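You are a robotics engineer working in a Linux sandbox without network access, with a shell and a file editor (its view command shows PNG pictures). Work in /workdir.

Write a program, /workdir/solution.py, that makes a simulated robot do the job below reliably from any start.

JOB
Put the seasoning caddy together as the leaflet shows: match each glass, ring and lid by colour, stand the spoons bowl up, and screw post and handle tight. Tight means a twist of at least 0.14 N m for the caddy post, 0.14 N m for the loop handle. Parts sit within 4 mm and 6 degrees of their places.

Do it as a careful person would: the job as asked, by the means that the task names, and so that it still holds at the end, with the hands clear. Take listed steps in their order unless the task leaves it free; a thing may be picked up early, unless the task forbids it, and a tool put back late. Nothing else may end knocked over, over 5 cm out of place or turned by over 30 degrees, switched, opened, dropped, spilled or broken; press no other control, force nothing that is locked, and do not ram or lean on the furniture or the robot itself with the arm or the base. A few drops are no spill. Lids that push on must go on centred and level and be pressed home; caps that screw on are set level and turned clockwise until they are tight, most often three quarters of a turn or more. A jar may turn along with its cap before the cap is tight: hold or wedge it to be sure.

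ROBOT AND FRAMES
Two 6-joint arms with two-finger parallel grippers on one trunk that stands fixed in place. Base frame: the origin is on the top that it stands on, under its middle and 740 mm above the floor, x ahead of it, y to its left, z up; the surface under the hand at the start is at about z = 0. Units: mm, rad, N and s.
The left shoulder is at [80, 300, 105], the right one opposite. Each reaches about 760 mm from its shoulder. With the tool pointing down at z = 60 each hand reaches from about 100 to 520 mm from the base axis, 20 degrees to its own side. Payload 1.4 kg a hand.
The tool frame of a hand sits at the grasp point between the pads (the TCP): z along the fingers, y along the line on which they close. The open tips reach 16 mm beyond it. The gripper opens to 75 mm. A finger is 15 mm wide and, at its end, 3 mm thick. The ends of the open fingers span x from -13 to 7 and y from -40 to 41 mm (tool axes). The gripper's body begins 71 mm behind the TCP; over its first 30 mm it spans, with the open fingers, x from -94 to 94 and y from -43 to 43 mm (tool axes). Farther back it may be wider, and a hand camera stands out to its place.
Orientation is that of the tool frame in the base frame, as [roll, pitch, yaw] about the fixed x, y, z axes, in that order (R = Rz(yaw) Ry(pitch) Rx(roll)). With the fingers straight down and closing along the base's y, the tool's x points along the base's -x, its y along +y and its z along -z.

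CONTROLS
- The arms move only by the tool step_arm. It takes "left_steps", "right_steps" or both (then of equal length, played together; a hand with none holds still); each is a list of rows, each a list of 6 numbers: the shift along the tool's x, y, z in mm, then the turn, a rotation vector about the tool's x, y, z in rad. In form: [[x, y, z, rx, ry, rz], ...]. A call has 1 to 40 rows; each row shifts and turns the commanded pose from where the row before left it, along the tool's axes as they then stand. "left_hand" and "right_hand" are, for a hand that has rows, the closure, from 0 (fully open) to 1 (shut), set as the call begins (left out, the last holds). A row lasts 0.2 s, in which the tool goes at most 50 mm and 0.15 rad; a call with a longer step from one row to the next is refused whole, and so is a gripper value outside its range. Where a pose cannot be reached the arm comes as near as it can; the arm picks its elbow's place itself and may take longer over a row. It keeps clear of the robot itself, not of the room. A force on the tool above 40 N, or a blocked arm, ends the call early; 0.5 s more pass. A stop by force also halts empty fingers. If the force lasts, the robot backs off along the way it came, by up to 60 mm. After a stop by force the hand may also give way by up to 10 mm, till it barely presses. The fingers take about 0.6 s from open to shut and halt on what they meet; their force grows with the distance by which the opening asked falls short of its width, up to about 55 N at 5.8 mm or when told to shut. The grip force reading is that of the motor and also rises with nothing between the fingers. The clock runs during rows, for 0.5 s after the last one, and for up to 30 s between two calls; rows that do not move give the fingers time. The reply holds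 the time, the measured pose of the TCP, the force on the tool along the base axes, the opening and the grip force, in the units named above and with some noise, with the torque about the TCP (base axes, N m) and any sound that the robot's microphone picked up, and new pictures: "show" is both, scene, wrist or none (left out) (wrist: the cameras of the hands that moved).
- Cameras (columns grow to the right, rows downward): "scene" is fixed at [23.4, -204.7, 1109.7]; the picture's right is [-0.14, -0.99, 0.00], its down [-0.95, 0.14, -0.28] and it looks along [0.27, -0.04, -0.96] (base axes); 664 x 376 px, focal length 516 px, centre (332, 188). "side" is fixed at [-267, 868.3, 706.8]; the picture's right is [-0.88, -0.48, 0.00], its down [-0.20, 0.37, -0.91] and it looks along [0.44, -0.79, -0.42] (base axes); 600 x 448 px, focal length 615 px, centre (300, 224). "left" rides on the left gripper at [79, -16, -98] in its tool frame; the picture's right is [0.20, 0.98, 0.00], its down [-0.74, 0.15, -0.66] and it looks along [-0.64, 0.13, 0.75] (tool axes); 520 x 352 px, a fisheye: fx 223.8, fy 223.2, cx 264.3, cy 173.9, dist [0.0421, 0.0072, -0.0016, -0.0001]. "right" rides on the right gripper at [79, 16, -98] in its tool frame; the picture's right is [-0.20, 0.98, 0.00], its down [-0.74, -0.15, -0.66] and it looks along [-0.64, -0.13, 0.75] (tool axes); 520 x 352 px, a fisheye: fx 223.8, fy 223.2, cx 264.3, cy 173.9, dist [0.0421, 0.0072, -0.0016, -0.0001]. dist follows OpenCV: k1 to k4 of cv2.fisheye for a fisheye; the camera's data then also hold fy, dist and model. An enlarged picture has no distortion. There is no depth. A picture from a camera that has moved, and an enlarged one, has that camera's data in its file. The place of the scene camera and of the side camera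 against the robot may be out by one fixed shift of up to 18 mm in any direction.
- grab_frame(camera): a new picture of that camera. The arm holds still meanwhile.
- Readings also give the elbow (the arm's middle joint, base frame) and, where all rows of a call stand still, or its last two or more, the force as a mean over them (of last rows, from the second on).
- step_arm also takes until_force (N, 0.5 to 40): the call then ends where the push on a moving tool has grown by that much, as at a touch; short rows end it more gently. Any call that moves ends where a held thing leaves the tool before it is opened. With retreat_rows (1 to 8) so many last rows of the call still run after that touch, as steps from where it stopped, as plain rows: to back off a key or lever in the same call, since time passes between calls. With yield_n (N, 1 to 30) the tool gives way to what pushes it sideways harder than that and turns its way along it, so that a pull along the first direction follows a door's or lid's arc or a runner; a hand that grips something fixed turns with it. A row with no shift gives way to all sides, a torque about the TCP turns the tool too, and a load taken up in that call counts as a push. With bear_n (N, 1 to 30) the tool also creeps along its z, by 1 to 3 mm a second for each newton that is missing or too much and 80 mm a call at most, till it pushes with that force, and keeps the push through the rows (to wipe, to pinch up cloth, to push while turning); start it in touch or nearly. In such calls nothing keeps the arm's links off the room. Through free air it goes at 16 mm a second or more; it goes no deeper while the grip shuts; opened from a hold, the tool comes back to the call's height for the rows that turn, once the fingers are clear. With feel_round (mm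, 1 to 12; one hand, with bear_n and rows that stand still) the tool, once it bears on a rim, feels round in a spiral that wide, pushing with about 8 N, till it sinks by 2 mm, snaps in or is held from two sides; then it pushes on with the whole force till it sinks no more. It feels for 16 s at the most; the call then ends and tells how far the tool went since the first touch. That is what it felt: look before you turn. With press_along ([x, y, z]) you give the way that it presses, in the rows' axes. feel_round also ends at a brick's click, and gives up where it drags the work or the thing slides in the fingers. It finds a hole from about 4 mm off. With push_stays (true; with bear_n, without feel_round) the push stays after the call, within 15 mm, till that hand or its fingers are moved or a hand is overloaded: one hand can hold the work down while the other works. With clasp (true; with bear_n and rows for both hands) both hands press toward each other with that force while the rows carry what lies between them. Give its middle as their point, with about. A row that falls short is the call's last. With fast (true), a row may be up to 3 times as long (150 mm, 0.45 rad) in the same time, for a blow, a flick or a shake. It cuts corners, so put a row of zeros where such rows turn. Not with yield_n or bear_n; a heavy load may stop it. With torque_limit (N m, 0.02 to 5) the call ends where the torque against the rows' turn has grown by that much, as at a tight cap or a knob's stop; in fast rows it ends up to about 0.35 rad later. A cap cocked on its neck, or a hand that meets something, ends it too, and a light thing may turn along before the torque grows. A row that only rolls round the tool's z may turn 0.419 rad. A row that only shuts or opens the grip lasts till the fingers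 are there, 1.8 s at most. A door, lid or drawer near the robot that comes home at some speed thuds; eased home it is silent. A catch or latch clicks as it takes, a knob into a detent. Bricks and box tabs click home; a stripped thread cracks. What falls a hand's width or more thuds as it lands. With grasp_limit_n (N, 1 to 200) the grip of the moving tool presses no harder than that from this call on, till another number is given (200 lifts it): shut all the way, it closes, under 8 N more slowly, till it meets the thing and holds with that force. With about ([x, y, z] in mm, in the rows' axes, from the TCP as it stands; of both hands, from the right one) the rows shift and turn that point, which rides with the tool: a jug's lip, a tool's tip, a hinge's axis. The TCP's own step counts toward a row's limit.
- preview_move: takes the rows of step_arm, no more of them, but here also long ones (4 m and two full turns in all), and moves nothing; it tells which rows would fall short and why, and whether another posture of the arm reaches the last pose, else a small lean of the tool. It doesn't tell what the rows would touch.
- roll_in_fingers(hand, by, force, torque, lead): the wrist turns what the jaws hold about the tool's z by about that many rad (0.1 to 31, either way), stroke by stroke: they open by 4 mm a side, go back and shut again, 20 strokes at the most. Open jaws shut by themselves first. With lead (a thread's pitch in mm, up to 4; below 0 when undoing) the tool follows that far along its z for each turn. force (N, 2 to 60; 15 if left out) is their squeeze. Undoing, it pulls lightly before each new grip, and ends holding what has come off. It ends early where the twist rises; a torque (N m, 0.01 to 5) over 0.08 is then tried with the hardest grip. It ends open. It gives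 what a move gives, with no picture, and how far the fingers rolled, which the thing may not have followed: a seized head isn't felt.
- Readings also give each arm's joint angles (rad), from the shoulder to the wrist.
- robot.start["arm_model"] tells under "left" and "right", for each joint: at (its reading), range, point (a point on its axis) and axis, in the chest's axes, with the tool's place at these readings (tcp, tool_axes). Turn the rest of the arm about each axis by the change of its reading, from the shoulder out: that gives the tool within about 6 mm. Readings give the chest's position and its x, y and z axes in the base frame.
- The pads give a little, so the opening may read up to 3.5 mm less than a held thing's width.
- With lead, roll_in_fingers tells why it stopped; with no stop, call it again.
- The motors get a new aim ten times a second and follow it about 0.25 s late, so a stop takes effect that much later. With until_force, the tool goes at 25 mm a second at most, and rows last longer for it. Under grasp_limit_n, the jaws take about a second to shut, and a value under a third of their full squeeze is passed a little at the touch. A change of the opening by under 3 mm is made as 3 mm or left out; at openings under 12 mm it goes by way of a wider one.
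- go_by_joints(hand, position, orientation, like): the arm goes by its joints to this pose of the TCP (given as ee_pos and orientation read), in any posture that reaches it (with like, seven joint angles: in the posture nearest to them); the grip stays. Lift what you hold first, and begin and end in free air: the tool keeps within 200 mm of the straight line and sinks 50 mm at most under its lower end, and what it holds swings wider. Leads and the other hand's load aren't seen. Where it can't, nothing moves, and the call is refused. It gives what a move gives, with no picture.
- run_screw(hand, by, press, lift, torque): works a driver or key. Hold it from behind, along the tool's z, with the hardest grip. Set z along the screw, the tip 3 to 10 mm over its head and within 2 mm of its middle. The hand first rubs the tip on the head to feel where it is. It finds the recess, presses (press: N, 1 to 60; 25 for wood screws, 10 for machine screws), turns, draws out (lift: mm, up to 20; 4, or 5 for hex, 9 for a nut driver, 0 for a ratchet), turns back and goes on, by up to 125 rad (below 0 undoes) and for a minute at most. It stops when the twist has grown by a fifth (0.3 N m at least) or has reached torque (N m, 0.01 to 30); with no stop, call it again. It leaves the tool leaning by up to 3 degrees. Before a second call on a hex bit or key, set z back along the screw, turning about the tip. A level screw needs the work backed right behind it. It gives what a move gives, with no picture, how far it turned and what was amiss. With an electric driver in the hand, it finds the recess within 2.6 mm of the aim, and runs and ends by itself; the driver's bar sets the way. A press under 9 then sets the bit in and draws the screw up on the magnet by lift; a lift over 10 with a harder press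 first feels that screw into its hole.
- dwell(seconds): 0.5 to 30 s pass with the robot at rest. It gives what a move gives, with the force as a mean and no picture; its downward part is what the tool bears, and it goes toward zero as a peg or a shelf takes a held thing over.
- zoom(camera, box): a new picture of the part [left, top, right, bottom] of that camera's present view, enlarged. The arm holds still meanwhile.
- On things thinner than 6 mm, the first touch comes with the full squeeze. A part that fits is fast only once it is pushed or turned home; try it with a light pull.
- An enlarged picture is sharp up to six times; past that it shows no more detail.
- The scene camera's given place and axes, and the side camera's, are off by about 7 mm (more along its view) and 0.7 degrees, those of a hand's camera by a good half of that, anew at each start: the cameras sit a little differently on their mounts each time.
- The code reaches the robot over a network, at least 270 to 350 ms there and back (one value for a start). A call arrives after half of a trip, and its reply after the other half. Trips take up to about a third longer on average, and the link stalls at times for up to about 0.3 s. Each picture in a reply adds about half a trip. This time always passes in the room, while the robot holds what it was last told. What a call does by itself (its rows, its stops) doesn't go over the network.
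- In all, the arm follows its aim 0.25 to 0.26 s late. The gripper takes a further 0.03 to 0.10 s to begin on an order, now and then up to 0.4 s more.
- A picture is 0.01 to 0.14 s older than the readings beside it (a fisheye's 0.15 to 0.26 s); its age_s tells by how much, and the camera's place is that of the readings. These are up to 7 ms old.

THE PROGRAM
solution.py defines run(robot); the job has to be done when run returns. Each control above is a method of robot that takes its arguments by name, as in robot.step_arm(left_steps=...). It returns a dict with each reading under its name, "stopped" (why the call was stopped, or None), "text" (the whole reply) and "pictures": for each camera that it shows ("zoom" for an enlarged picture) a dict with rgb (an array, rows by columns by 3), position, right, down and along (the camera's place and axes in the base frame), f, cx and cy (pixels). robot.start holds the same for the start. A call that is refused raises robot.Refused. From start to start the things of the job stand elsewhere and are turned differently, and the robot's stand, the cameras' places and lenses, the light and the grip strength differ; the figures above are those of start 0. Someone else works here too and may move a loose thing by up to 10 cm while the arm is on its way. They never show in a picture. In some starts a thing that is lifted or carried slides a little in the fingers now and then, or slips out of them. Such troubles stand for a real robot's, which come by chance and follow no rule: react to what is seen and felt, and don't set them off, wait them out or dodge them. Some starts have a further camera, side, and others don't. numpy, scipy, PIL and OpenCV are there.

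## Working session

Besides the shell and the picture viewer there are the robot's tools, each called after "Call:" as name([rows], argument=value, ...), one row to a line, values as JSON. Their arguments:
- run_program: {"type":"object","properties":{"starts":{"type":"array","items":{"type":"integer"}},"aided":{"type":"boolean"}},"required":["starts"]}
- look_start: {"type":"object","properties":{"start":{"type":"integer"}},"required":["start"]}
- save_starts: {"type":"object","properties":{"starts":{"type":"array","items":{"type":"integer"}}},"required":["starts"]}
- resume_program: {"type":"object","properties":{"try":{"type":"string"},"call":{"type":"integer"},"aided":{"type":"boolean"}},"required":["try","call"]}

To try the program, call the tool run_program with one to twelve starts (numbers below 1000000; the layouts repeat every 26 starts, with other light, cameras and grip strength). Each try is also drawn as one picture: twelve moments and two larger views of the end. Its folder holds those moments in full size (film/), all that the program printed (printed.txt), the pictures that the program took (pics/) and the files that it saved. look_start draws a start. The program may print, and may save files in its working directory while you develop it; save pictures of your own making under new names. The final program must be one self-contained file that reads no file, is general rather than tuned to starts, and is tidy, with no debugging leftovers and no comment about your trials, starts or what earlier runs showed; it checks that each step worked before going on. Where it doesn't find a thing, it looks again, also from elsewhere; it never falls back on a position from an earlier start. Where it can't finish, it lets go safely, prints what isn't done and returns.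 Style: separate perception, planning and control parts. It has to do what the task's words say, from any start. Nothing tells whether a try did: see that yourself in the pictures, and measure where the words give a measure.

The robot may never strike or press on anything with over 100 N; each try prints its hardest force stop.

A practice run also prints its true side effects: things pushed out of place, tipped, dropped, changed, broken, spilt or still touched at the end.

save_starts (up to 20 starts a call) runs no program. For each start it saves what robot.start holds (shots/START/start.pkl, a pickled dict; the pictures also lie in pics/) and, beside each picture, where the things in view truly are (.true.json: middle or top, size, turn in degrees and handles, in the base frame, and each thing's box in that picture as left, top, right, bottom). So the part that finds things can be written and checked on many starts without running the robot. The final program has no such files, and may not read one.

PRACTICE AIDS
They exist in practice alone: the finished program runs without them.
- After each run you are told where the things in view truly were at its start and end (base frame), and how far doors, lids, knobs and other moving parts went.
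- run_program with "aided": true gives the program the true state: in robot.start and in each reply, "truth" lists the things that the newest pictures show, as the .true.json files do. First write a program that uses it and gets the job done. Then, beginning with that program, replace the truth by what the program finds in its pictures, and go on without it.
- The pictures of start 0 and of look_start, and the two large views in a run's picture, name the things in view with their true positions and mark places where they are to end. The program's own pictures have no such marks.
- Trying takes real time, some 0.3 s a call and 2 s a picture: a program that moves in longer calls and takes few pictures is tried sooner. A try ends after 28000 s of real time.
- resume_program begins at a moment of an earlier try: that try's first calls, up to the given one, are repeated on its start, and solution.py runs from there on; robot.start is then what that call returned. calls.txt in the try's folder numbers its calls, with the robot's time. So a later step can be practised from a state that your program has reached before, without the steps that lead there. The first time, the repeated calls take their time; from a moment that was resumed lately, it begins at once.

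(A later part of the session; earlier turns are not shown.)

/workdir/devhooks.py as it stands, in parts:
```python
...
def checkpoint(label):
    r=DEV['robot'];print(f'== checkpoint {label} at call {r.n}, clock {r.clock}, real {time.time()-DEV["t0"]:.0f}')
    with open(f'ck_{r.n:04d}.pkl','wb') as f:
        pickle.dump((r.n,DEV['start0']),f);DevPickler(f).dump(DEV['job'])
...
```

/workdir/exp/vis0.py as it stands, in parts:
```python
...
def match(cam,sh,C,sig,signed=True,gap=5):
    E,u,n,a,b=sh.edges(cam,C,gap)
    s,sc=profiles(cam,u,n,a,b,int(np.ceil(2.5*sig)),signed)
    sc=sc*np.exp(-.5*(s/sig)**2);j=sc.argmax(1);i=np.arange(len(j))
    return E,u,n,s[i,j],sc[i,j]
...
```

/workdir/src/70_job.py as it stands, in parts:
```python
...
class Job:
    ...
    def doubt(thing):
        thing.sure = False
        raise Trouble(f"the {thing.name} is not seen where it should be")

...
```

Call:
run_program(starts=[0,3,5,12], aided=true)

```text
start 0: the program ran to its end; ended at 1118 s after 515 calls; force stops 0; side effects: none; picture: runs/022_start0/film.png
truly, at the start (base frame, mm): caddy foot middle [305.0, -187.0, 40.0], turned -81.0 degrees; chilli flakes glass middle [455.0, -298.0, 38.0], turned -88.0 degrees; red lid middle [505.0, -460.0, 15.0], turned -60.0 degrees; seasoning spoon middle [267.0, -598.0, 63.0], turned -95.0 degrees; sugar glass middle [331.0, -341.0, 38.0], turned -76.0 degrees; white lid middle [386.0, -477.0, 15.0], turned -60.0 degrees; seasoning spoon middle [324.0, -624.0, 63.0], turned -111.0 degrees; fish sauce glass middle [144.0, -87.0, 38.0], turned -96.0 degrees; yellow lid middle [114.0, 22.0, 15.0], turned -107.0 degrees; seasoning spoon middle [381.0, -644.0, 63.0], turned -111.0 degrees; vinegar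 glass middle [228.0, -355.0, 38.0], turned -103.0 degrees; green lid middle [296.0, -481.0, 15.0], turned -80.0 degrees; seasoning spoon middle [437.0, -665.0, 63.0], turned -110.0 degrees; ring frame middle [405.0, 66.0, 26.0], turned -92.0 degrees; caddy post middle [419.0, 220.0, 44.0], turned -85.0 degrees; loop handle middle [513.0, 229.0, 51.0], turned -85.0 degrees
truly, at the end (base frame, mm): caddy foot middle [306.0, -187.0, 40.0], turned -77.0 degrees; chilli flakes glass middle [338.0, -152.0, 54.0], turned -70.0 degrees; red lid middle [337.0, -151.0, 100.0], turned 33.0 degrees; seasoning spoon middle [267.0, -597.0, 63.0], turned -95.0 degrees; sugar glass middle [331.0, -341.0, 38.0], turned -76.0 degrees; white lid middle [386.0, -477.0, 15.0], turned -60.0 degrees; seasoning spoon middle [460.0, -382.0, 4.0], turned 167.0 degrees; fish sauce glass middle [144.0, -87.0, 38.0], turned -96.0 degrees; yellow lid middle [114.0, 22.0, 15.0], turned -107.0 degrees; seasoning spoon middle [380.0, -644.0, 63.0], turned -111.0 degrees; vinegar glass middle [228.0, -355.0, 38.0], turned -103.0 degrees; green lid middle [296.0, -481.0, 15.0], turned -80.0 degrees; seasoning spoon middle [480.0, -204.0, 4.0], turned 45.0 degrees; ring frame middle [307.0, -186.0, 42.0], turned -89.0 degrees; caddy post middle [306.0, -187.0, 100.0], turned -140.0 degrees; loop handle middle [211.0, 151.0, 8.0], turned -157.0 degrees

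start 3: the program ran to its end; ended at 779 s after 304 calls; force stops 0; side effects: none; picture: runs/022_start3/film.png
truly, at the start (base frame, mm): caddy foot middle [385.0, 2.0, 40.0], turned -104.0 degrees; chilli flakes glass middle [439.0, -155.0, 38.0], turned -110.0 degrees; red lid middle [454.0, -249.0, 15.0], turned -111.0 degrees; seasoning spoon middle [308.0, -436.0, 63.0], turned -76.0 degrees; sugar glass middle [345.0, -175.0, 38.0], turned -104.0 degrees; white lid middle [353.0, -262.0, 15.0], turned -71.0 degrees; seasoning spoon middle [367.0, -421.0, 63.0], turned -76.0 degrees; fish sauce glass middle [134.0, 101.0, 38.0], turned -73.0 degrees; yellow lid middle [214.0, 248.0, 15.0], turned -82.0 degrees; seasoning spoon middle [425.0, -407.0, 63.0], turned -76.0 degrees; vinegar glass middle [247.0, -156.0, 38.0], turned -106.0 degrees; green lid middle [183.0, -258.0, 15.0], turned -92.0 degrees; seasoning spoon middle [483.0, -392.0, 63.0], turned -76.0 degrees; ring frame middle [400.0, 219.0, 26.0], turned -84.0 degrees; caddy post middle [375.0, 396.0, 44.0], turned -63.0 degrees; loop handle middle [459.0, 439.0, 51.0], turned -63.0 degrees
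truly, at the end (base frame, mm): caddy foot middle [385.0, 2.0, 40.0], turned -104.0 degrees; chilli flakes glass middle [414.0, 41.0, 54.0], turned -101.0 degrees; red lid middle [414.0, 42.0, 100.0], turned -126.0 degrees; seasoning spoon middle [308.0, -436.0, 63.0], turned -76.0 degrees; sugar glass middle [345.0, -175.0, 38.0], turned -104.0 degrees; white lid middle [353.0, -262.0, 15.0], turned -71.0 degrees; seasoning spoon middle [362.0, -419.0, 63.0], turned 59.0 degrees; fish sauce glass middle [134.0, 101.0, 38.0], turned -73.0 degrees; yellow lid middle [214.0, 248.0, 15.0], turned -82.0 degrees; seasoning spoon middle [424.0, -407.0, 63.0], turned -76.0 degrees; vinegar glass middle [247.0, -156.0, 38.0], turned -106.0 degrees; green lid middle [183.0, -258.0, 15.0], turned -92.0 degrees; seasoning spoon middle [569.0, -343.0, 4.0], turned 54.0 degrees; ring frame middle [385.0, 3.0, 42.0], turned -82.0 degrees; caddy post middle [376.0, 358.0, 23.0], turned 28.0 degrees; loop handle middle [476.0, 370.0, 8.0], turned 140.0 degrees

start 5: the program ran to its end; ended at 892 s after 380 calls; force stops 0; side effects: none; picture: runs/022_start5/film.png
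truly, at the start (base frame, mm): caddy foot middle [326.0, -123.0, 40.0], turned -114.0 degrees; chilli flakes glass middle [409.0, -309.0, 38.0], turned -102.0 degrees; red lid middle [447.0, -427.0, 15.0], turned -59.0 degrees; seasoning spoon middle [159.0, -478.0, 63.0], turned -119.0 degrees; sugar glass middle [318.0, -291.0, 38.0], turned -88.0 degrees; white lid middle [343.0, -395.0, 15.0], turned -89.0 degrees; seasoning spoon middle [212.0, -507.0, 63.0], turned -119.0 degrees; fish sauce glass middle [244.0, 54.0, 38.0], turned -59.0 degrees; yellow lid middle [127.0, 108.0, 15.0], turned -60.0 degrees; seasoning spoon middle [264.0, -537.0, 63.0], turned -119.0 degrees; vinegar glass middle [242.0, -296.0, 38.0], turned -91.0 degrees; green lid middle [221.0, -378.0, 15.0], turned -125.0 degrees; seasoning spoon middle [317.0, -566.0, 63.0], turned -119.0 degrees; ring frame middle [406.0, 136.0, 26.0], turned -91.0 degrees; caddy post middle [371.0, 280.0, 44.0], turned -89.0 degrees; loop handle middle [466.0, 281.0, 51.0], turned -89.0 degrees
truly, at the end (base frame, mm): caddy foot middle [329.0, -122.0, 40.0], turned -111.0 degrees; chilli flakes glass middle [409.0, -309.0, 38.0], turned -102.0 degrees; red lid middle [447.0, -427.0, 15.0], turned -59.0 degrees; seasoning spoon middle [159.0, -478.0, 63.0], turned -119.0 degrees; sugar glass middle [318.0, -291.0, 38.0], turned -88.0 degrees; white lid middle [343.0, -395.0, 15.0], turned -89.0 degrees; seasoning spoon middle [331.0, -186.0, 78.0], turned -25.0 degrees; fish sauce glass middle [299.0, -157.0, 54.0], turned -94.0 degrees; yellow lid middle [300.0, -158.0, 100.0], turned -84.0 degrees; seasoning spoon middle [264.0, -536.0, 63.0], turned -119.0 degrees; vinegar glass middle [242.0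, -296.0, 38.0], turned -91.0 degrees; green lid middle [221.0, -378.0, 15.0], turned -125.0 degrees; seasoning spoon middle [393.0, -121.0, 78.0], turned 37.0 degrees; ring frame middle [329.0, -123.0, 42.0], turned -88.0 degrees; caddy post middle [329.0, -122.0, 100.0], turned -144.0 degrees; loop handle middle [329.0, -122.0, 164.0], turned -61.0 degrees

start 12: the program ran to its end; ended at 940 s after 407 calls; force stops 0; side effects: none; picture: runs/022_start12/film.png
truly, at the start (base frame, mm): caddy foot middle [270.0, -142.0, 40.0], turned -73.0 degrees; chilli flakes glass middle [382.0, -335.0, 38.0], turned -70.0 degrees; red lid middle [510.0, -379.0, 15.0], turned -126.0 degrees; seasoning spoon middle [294.0, -522.0, 63.0], turned -100.0 degrees; sugar glass middle [270.0, -332.0, 38.0], turned -69.0 degrees; white lid middle [291.0, -420.0, 15.0], turned -101.0 degrees; seasoning spoon middle [354.0, -533.0, 63.0], turned -100.0 degrees; fish sauce glass middle [202.0, 34.0, 38.0], turned -61.0 degrees; yellow lid middle [103.0, 148.0, 15.0], turned -52.0 degrees; seasoning spoon middle [413.0, -543.0, 63.0], turned -100.0 degrees; vinegar glass middle [161.0, -328.0, 38.0], turned -119.0 degrees; green lid middle [162.0, -455.0, 15.0], turned -65.0 degrees; seasoning spoon middle [472.0, -553.0, 63.0], turned -100.0 degrees; ring frame middle [342.0, 72.0, 26.0], turned -88.0 degrees; caddy post middle [189.0, 270.0, 44.0], turned -63.0 degrees; loop handle middle [274.0, 313.0, 51.0], turned -63.0 degrees
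truly, at the end (base frame, mm): caddy foot middle [270.0, -142.0, 40.0], turned -73.0 degrees; chilli flakes glass middle [382.0, -335.0, 38.0], turned -70.0 degrees; red lid middle [510.0, -379.0, 15.0], turned -126.0 degrees; seasoning spoon middle [294.0, -523.0, 63.0], turned -99.0 degrees; sugar glass middle [270.0, -332.0, 38.0], turned -69.0 degrees; white lid middle [293.0, -407.0, 15.0], turned -102.0 degrees; seasoning spoon middle [273.0, -206.0, 78.0], turned -55.0 degrees; fish sauce glass middle [240.0, -177.0, 54.0], turned -106.0 degrees; yellow lid middle [241.0, -177.0, 100.0], turned -63.0 degrees; seasoning spoon middle [412.0, -543.0, 63.0], turned -99.0 degrees; vinegar glass middle [161.0, -328.0, 38.0], turned -119.0 degrees; green lid middle [162.0, -455.0, 15.0], turned -65.0 degrees; seasoning spoon middle [334.0, -139.0, 78.0], turned 14.0 degrees; ring frame middle [270.0, -143.0, 42.0], turned -87.0 degrees; caddy post middle [107.0, 216.0, 11.0], turned 169.0 degrees; loop handle middle [306.0, -452.0, 12.0], turned 65.0 degrees
```

```bash
cd /workdir && cat > lg.sh <<'E'
#!/bin/bash
# lg.sh run from_call to_call [extra exclude regex]: compact log between checkpoints
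awk -v a=$2 -v b=$3 '{ if (match($0,/\[[0-9]+\] /)) n=substr($0,RSTART+1,RLENGTH-3)+0; else if (match($0,/at call [0-9]+/)) n=substr($0,RSTART+8,RLENGTH-8)+0; if (n>=a && n<=b) print }' runs/$1/log.txt | grep -v -E "measure scene .*: (ok|hid)|SOUND|^  File|^    [a-z^]|^bearing|changed by as much|${4:-zzzz}" | sed -E 's/Grip\(height=([0-9.]+), width=([0-9.]+).*\)\)/G\1,\2/; s/ +/ /g; s/\[ /[/g; s/ \]/]/g; s/measure //; s/ok q/q/; s/ force \[.*//; s/ slant / s/' | cut -c1-${W:-170}
E
for s in 0 3 5 12; do echo "#### $s"; grep -E "^(pick|Trouble|DROPPED|== checkpoint [0-9]|pressed)" runs/022_start$s/log.txt | sed -E 's/Grip\(height=([0-9.]+), width=([0-9.]+).*\)\)/G\1,\2/; s/, clock.*//; s/== checkpoint/\n==/; s/Trouble: (the )?/T:/; s/is not seen where it should be/unseen/; s/T:dropped on purpose.//; s/ +/ /g' | tr '\n' '|' | sed 's/||==/\n==/g'; echo; done
```

```text
#### 0
|== 0 ring frame at call 9|pick ring frame right G43.5,27 35 20 7.0|pressed to -0.0
== 1 post at call 29|pick post left G32,22 -12 40 4.6|DROPPED post at [424.49 24.89 149.72]||pick post right G32,22 44 25 3.3|pressed to 8.1|pressed to 4.9
== 2 red glass at call 152|pick red glass right G58,54 0 15 3.3|pressed to 0.3
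== 3 red lid at call 171|pick red lid right G22,19 -21 20 5.5|DROPPED red lid at [ 501.44 -465.49 137.12]||pick red lid right G22,19 -71 20 6.0|pressed to 0.1
== 4 loop handle at call 216|pick loop handle left G43,58 364 50 5.2|DROPPED loop handle at [239.41 12.34 184.91]||pick loop handle right G47,58 119 -10 14.6|T:right arm was stopped: stopped in row 8 (right hand): the held thing left the tool; the commanded pose is now the measured one.|pick loop handle left G47,58 49 -25 9.7|T:loop handle unseen.|pick loop handle left G47,58 41 -10 13.8|T:loop handle unseen.|T:no hand can bring the loop handle to its place.|T:no hand can bring the loop handle to its place.|T:no hand can bring the loop handle to its place.
== 5 spoon 4 at call 290|pick spoon 4 right G65,8.7 266 40 9.5|DROPPED spoon 4 at [ 475.21 -535.4 122.65]||pick spoon 4 right G65,8.7 338 25 5.6|T:fingers shut to 18 mm on the spoon 4.|pick spoon 4 right G65,8.7 304 25 8.7|pressed to 36.2|pressed to 33.4|pressed to 34.1|T:spoon 4 stops 14 mm short of its place.|pressed to 35.5|pressed to 31.3|pressed to 31.1|T:spoon 4 stops 11 mm short of its place.|pressed to 32.9|pressed to 31.5|pressed to 31.5|T:spoon 4 stops 11 mm short of its place.|pressed to 33.2|pressed to 30.8|pressed to 30.8|T:spoon 4 stops 11 mm short of its place.|pressed to 32.2|pressed to 30.5|pressed to 30.8|T:spoon 4 stops 11 mm short of its place.|T:there is no place for the spoon 4.|T:there is no place for the spoon 4.|T:there is no place for the spoon 4.
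== 6 spoon 2 at call 433|pick spoon 2 right G65,8.7 248 25 3.6|DROPPED spoon 2 at [ 369.2 -415.9 166.35]||pick spoon 4 right G65,8.7 274 35 4.0|T:spoon 4 unseen.|T:spoon 4 unseen.|T:spoon 4 unseen.|T:spoon 4 unseen.|T:spoon 4 unseen.|T:spoon 4 unseen.|
#### 3
|== 0 ring frame at call 9|pick ring frame left G43.5,27 -35 25 7.3|pressed to -0.6
== 1 post at call 30|pick post left G32,22 16 20 3.2|T:post has slipped out of the fingers.|T:no hand can bring the post to its place.|T:no hand can bring the post to its place.|T:no hand can bring the post to its place.|T:no hand can bring the post to its place.|T:no hand can bring the post to its place.|T:no hand can bring the post to its place.
== 2 red glass at call 74|pick red glass right G58,54 21 25 3.7|pressed to -0.6
== 3 red lid at call 97|pick red lid right G22,19 8 30 6.0|DROPPED red lid at [ 449.8 -205.42 66.78]||pick red lid right G22,19 60 30 6.6|pressed to 7.4|pressed to 7.4|pressed to 7.2|T:red lid stops 7 mm short of its place.|pressed to 0.1
== 4 loop handle at call 164|pick loop handle left G43,58 387 20 2.6|DROPPED loop handle at [386.38 353.18 102.96]||T:no hand can bring the loop handle to its place.|T:no hand can bring the loop handle to its place.|T:no hand can bring the loop handle to its place.|T:no hand can bring the loop handle to its place.|T:no hand can bring the loop handle to its place.|T:no hand can bring the loop handle to its place.
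== 5 spoon 4 at call 212|pick spoon 4 right G65,8.7 284 35 9.3|DROPPED spoon 4 at [ 497.29 -349.22 141.66]||pick spoon 2 right G65,8.7 285 35 8.9|DROPPED spoon 2 at [ 383.69 -401.09 206.15]||T:no hand can bring the spoon 2 to its place.|T:no hand can bring the spoon 2 to its place.|T:no hand can bring the spoon 2 to its place.|T:no hand can bring the spoon 2 to its place.|T:no hand can bring the spoon 2 to its place.
== 6 spoon 4 at call 274|T:no hand can bring the spoon 2 to its place.|T:no hand can bring the spoon 2 to its place.|T:no hand can bring the spoon 2 to its place.|T:no hand can bring the spoon 2 to its place.|T:no hand can bring the spoon 2 to its place.|T:no hand can bring the spoon 2 to its place.|T:no hand can bring the spoon 2 to its place.|
#### 5
|== 0 ring frame at call 9|pick ring frame right G43.5,27 42 30 7.7|pressed to -0.4
== 1 post at call 30|pick post left G32,22 -4 30 3.7|DROPPED post at [396.62 6.07 148.76]||pick post right G32,22 45 20 3.2|pressed to 4.6
== 2 yellow glass at call 158|pick yellow glass right G58,54 62 20 3.5|pressed to -0.4
== 3 yellow lid at call 179|pick yellow lid right G22,19 80 15 5.5|T:yellow lid unseen.|pick yellow lid right G22,19 137 15 5.9|DROPPED yellow lid at [186.64 16.55 150.4 ]||pick yellow lid right G22,19 33 15 5.8|pressed to -0.9
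== 4 loop handle at call 240|pick loop handle left G43,58 362 40 3.8|DROPPED loop handle at [369.37 293.35 91.36]||pick loop handle left G43,9 274 40 7.2|pressed to 5.2
== 5 spoon 4 at call 284|pick spoon 4 right G65,8.7 260 15 5.9|DROPPED spoon 4 at [ 432.89 -319.29 159.15]||pick spoon 4 right G65,8.7 301 15 6.6|pressed to 22.7
== 6 spoon 2 at call 334|pick spoon 2 right G65,8.7 243 20 9.3|DROPPED spoon 2 at [ 318.23 -392.45 161.63]||pick spoon 2 right G65,8.7 304 20 8.4|pressed to 17.5|
#### 12
|== 0 ring frame at call 16|pick ring frame right G43.5,27 41 20 7.0|T:ring frame unseen.|pick ring frame left G43.5,27 -44 30 7.8|pressed to -0.8
== 1 post at call 51|pick post right G32,22 76 40 4.7|DROPPED post at [186.9 208.77 110.85]||T:no hand can bring the post to its place.|T:no hand can bring the post to its place.|T:no hand can bring the post to its place.|T:no hand can bring the post to its place.|T:no hand can bring the post to its place.|T:no hand can bring the post to its place.
== 2 yellow glass at call 102|pick yellow glass right G58,54 65 20 3.4|pressed to -0.7
== 3 yellow lid at call 122|pick yellow lid right G22,19 83 20 5.6|DROPPED yellow lid at [186.32 75.92 147.87]||pick yellow lid right G22,19 36 15 6.0|pressed to -0.7
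== 4 loop handle at call 165|pick loop handle left G43,58 387 -5 5.8|T:left arm was stopped: stopped in row 6 (left hand): the held thing left the tool; the commanded pose is now the measured one.|pick loop handle left G43,9 117 5 9.6|DROPPED loop handle at [234.93 239.91 127.71]||pick loop handle right G47,58 86 45 11.7|T:right arm was stopped: out of reach.|pressed to 14.8|pressed to 12.6|pressed to 16.1|T:loop handle stops 11 mm short of its place.|pressed to 9.8|pressed to 9.1|pressed to 8.9|T:loop handle stops 4 mm short of its place.|pressed to 9.2|pressed to 8.7|pressed to 8.3|T:loop handle stops 3 mm short of its place.|T:there is no place for the loop handle.|T:there is no place for the loop handle.|T:there is no place for the loop handle.
== 5 spoon 4 at call 274|pick spoon 4 right G65,8.7 279 35 5.7|T:right arm was stopped: stopped in row 6 (right hand): the held thing left the tool; the commanded pose is now the measured one.|pick spoon 4 right G65,8.7 279 35 10.7|DROPPED spoon 4 at [ 498.62 -484.68 142.21]||pick spoon 4 right G65,8.7 329 25 4.1|pressed to 34.8|pressed to 18.2
== 6 spoon 2 at call 332|pick spoon 2 right G65,8.7 261 25 7.2|DROPPED spoon 2 at [ 380.9 -453.87 161.66]||pick spoon 2 right G65,8.7 351 20 6.2|T:spoon 2 unseen.|pick spoon 2 right G65,8.7 320 20 9.2|T:spoon 2 unseen.|pick spoon 2 right G65,8.7 378 20 10.2|T:spoon 2 unseen.|pick spoon 2 right G65,8.7 303 25 10.3|pressed to 18.1|
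```

```bash
cd /workdir && ./lg.sh 022_start3 30 48 | head -24; ./lg.sh 022_start3 164 180 | head -20; ls runs/022_start3/mosaic*png
```

```text
 [30] left foot: q 0.92 d [0.2 -0.7 0.8] [-0.1 0.1 0.] m1 s0.1 T[385 2 40] y-104 t0 err[-0.3 -3.4 0.]
 [30] left ring frame: q 0.89 d [0. 0.4 -0.5] [0. 0.1 -0.] m4 s0.1 T[384 2 42] y-82 t0 err[0.4 -3. 0.]
offset [-0.14 0.36 0.] s0.1
== checkpoint 1 post at call 30, clock 75.7, real 141
pick post left G32,22 16 20 3.2
 [32] left stand: q 0.97 d [-0.3 6.8 0.2] [0.2 -0.1 -1.8] m7 s0.0 
 [32] left post: q 0.75 d [-1.2 -0.9 -0.4] [0.1 -0.4 0.] m1 s0.2 T[375 396 44] y-63 t0 err[-4.9 0.1 -0.1]
 [34] left stand: q 0.96 d [0. 0.2 -0.8] [0.3 -0. -0.1] m2 s0.1 
 [34] left post: q 0.72 d [-0.1 0.1 0.1] [0. -0.3 0.] m1 s0.4 T[375 396 44] y-63 t0 err[-4.9 0. -0.1]
grip error [-0.48 0.14 -1. 0. -0.01 0.]
width 20.7 43.1
 [39] left post: q 0.79 d [-0.2 -0.1 0.1] [-0. 0. -0.] m0 s1.2 T[372 396 82] y-63 t1 err[-4.8 -1. 0.6]
 [40] TEXT stopped in row 6 (left hand): the held thing left the tool; the commanded pose is now the measured one
Trouble: the post has slipped out of the fingers.
 [164] right ring frame: q 0.87 d [0.7 -0.7 -0.3] [0. 0.1 -0.2] m1 s0.4 T[385 3 42] y-82 t0 err[-2.8 2.1 0.]
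 [164] right foot: q 0.90 d [0. -0.3 0.2] [0. -0.1 0.1] m2 s0.4 T[385 2 40] y-104 t0 err[-2.8 2.5 0.]
 [164] right red glass: q 0.88 d [-0.5 -0.4 0.8] [0.2 -0.1 -0.] m3 s0.4 T[414 41 54] y-101 t0 err[-3.6 1.5 -0.1]
 [164] right red lid: q 0.94 d [0.6 0.8 0.7] [0.3 0. 0.] m4 s0.4 T[414 42 100] y-126 t0 err[-3.1 0.9 0.3]
offset [0.27 0.55 0.9] s0.4
== checkpoint 4 loop handle at call 164, clock 348.5, real 528
pick loop handle left G43,58 387 20 2.6
 [168] left stand: q 0.86 d [-1. -0.7 -1.7] [0. 0.3 -0.3] m2 s0.1 
 [168] left loop handle: q 0.77 d [-2.6 -1.8 0.8] [-0.1 -0.5 0.] m3 s0.3 T[459 439 51] y-63 t0 err[-8.9 0. 0.1]
 [170] left stand: q 0.98 d [0.2 0.5 -1.3] [0.1 0.1 -0.1] m2 s0.1 
 [170] left loop handle: q 0.87 d [0. 0.3 -0.3] [-0.1 -0.3 -0.2] m1 s0.5 T[459 439 51] y-63 t0 err[-9.1 0.1 0.1]
grip error [-0.73 0.9 0.01 -0. -0.01 -0.]
width 58.2 45.5
 [175] left loop handle: q 0.72 d [0.4 -0.3 -0.8] [-0.4 0.3 0.1] m1 s0.6 T[456 439 88] y-63 t2 err[-8.5 0.4 -0.1]
DROPPED loop handle at [386.38 353.18 102.96]
== checkpoint dropped loop handle at call 178, clock 387.5, real 567
Trouble: dropped on purpose.
runs/022_start3/mosaic_0009.png
runs/022_start3/mosaic_0049.png
runs/022_start3/mosaic_0054.png
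runs/022_start3/mosaic_0059.png
runs/022_start3/mosaic_0064.png
runs/022_start3/mosaic_0069.png
runs/022_start3/mosaic_0074.png
runs/022_start3/mosaic_0118.png
runs/022_start3/mosaic_0187.png
runs/022_start3/mosaic_0192.png
runs/022_start3/mosaic_0197.png
runs/022_start3/mosaic_0202.png
runs/022_start3/mosaic_0207.png
runs/022_start3/mosaic_0212.png
runs/022_start3/mosaic_0233.png
runs/022_start3/mosaic_0254.png
runs/022_start3/mosaic_0259.png
runs/022_start3/mosaic_0264.png
runs/022_start3/mosaic_0269.png
runs/022_start3/mosaic_0274.png
runs/022_start3/mosaic_0279.png
runs/022_start3/mosaic_0284.png
runs/022_start3/mosaic_0289.png
runs/022_start3/mosaic_0294.png
runs/022_start3/mosaic_0299.png
runs/022_start3/mosaic_0304.png
```

View /workdir/runs/022_start3/film.png

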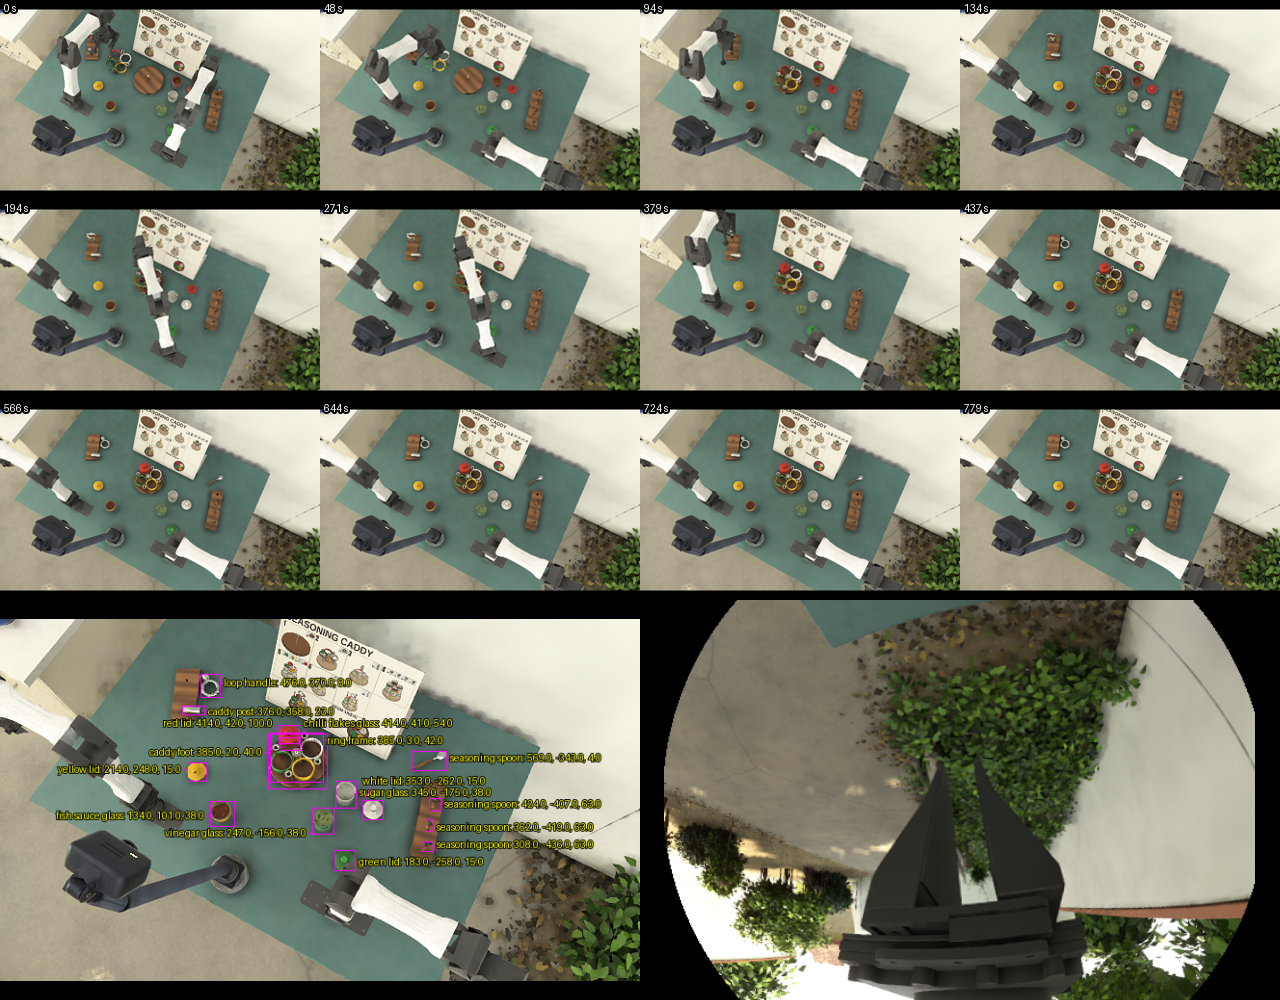

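```bash
cd /workdir && wc src/*
```

```text
   195    973   7731 src/10_geometry.py
   251   1583  13169 src/20_shapes.py
   330   1971  16691 src/30_vision.py
   495   2810  25829 src/40_world.py
   432   2883  23147 src/50_plan.py
   172    977   8699 src/60_control.py
   422   2045  20728 src/70_job.py
  2297  13242 115994 total
```

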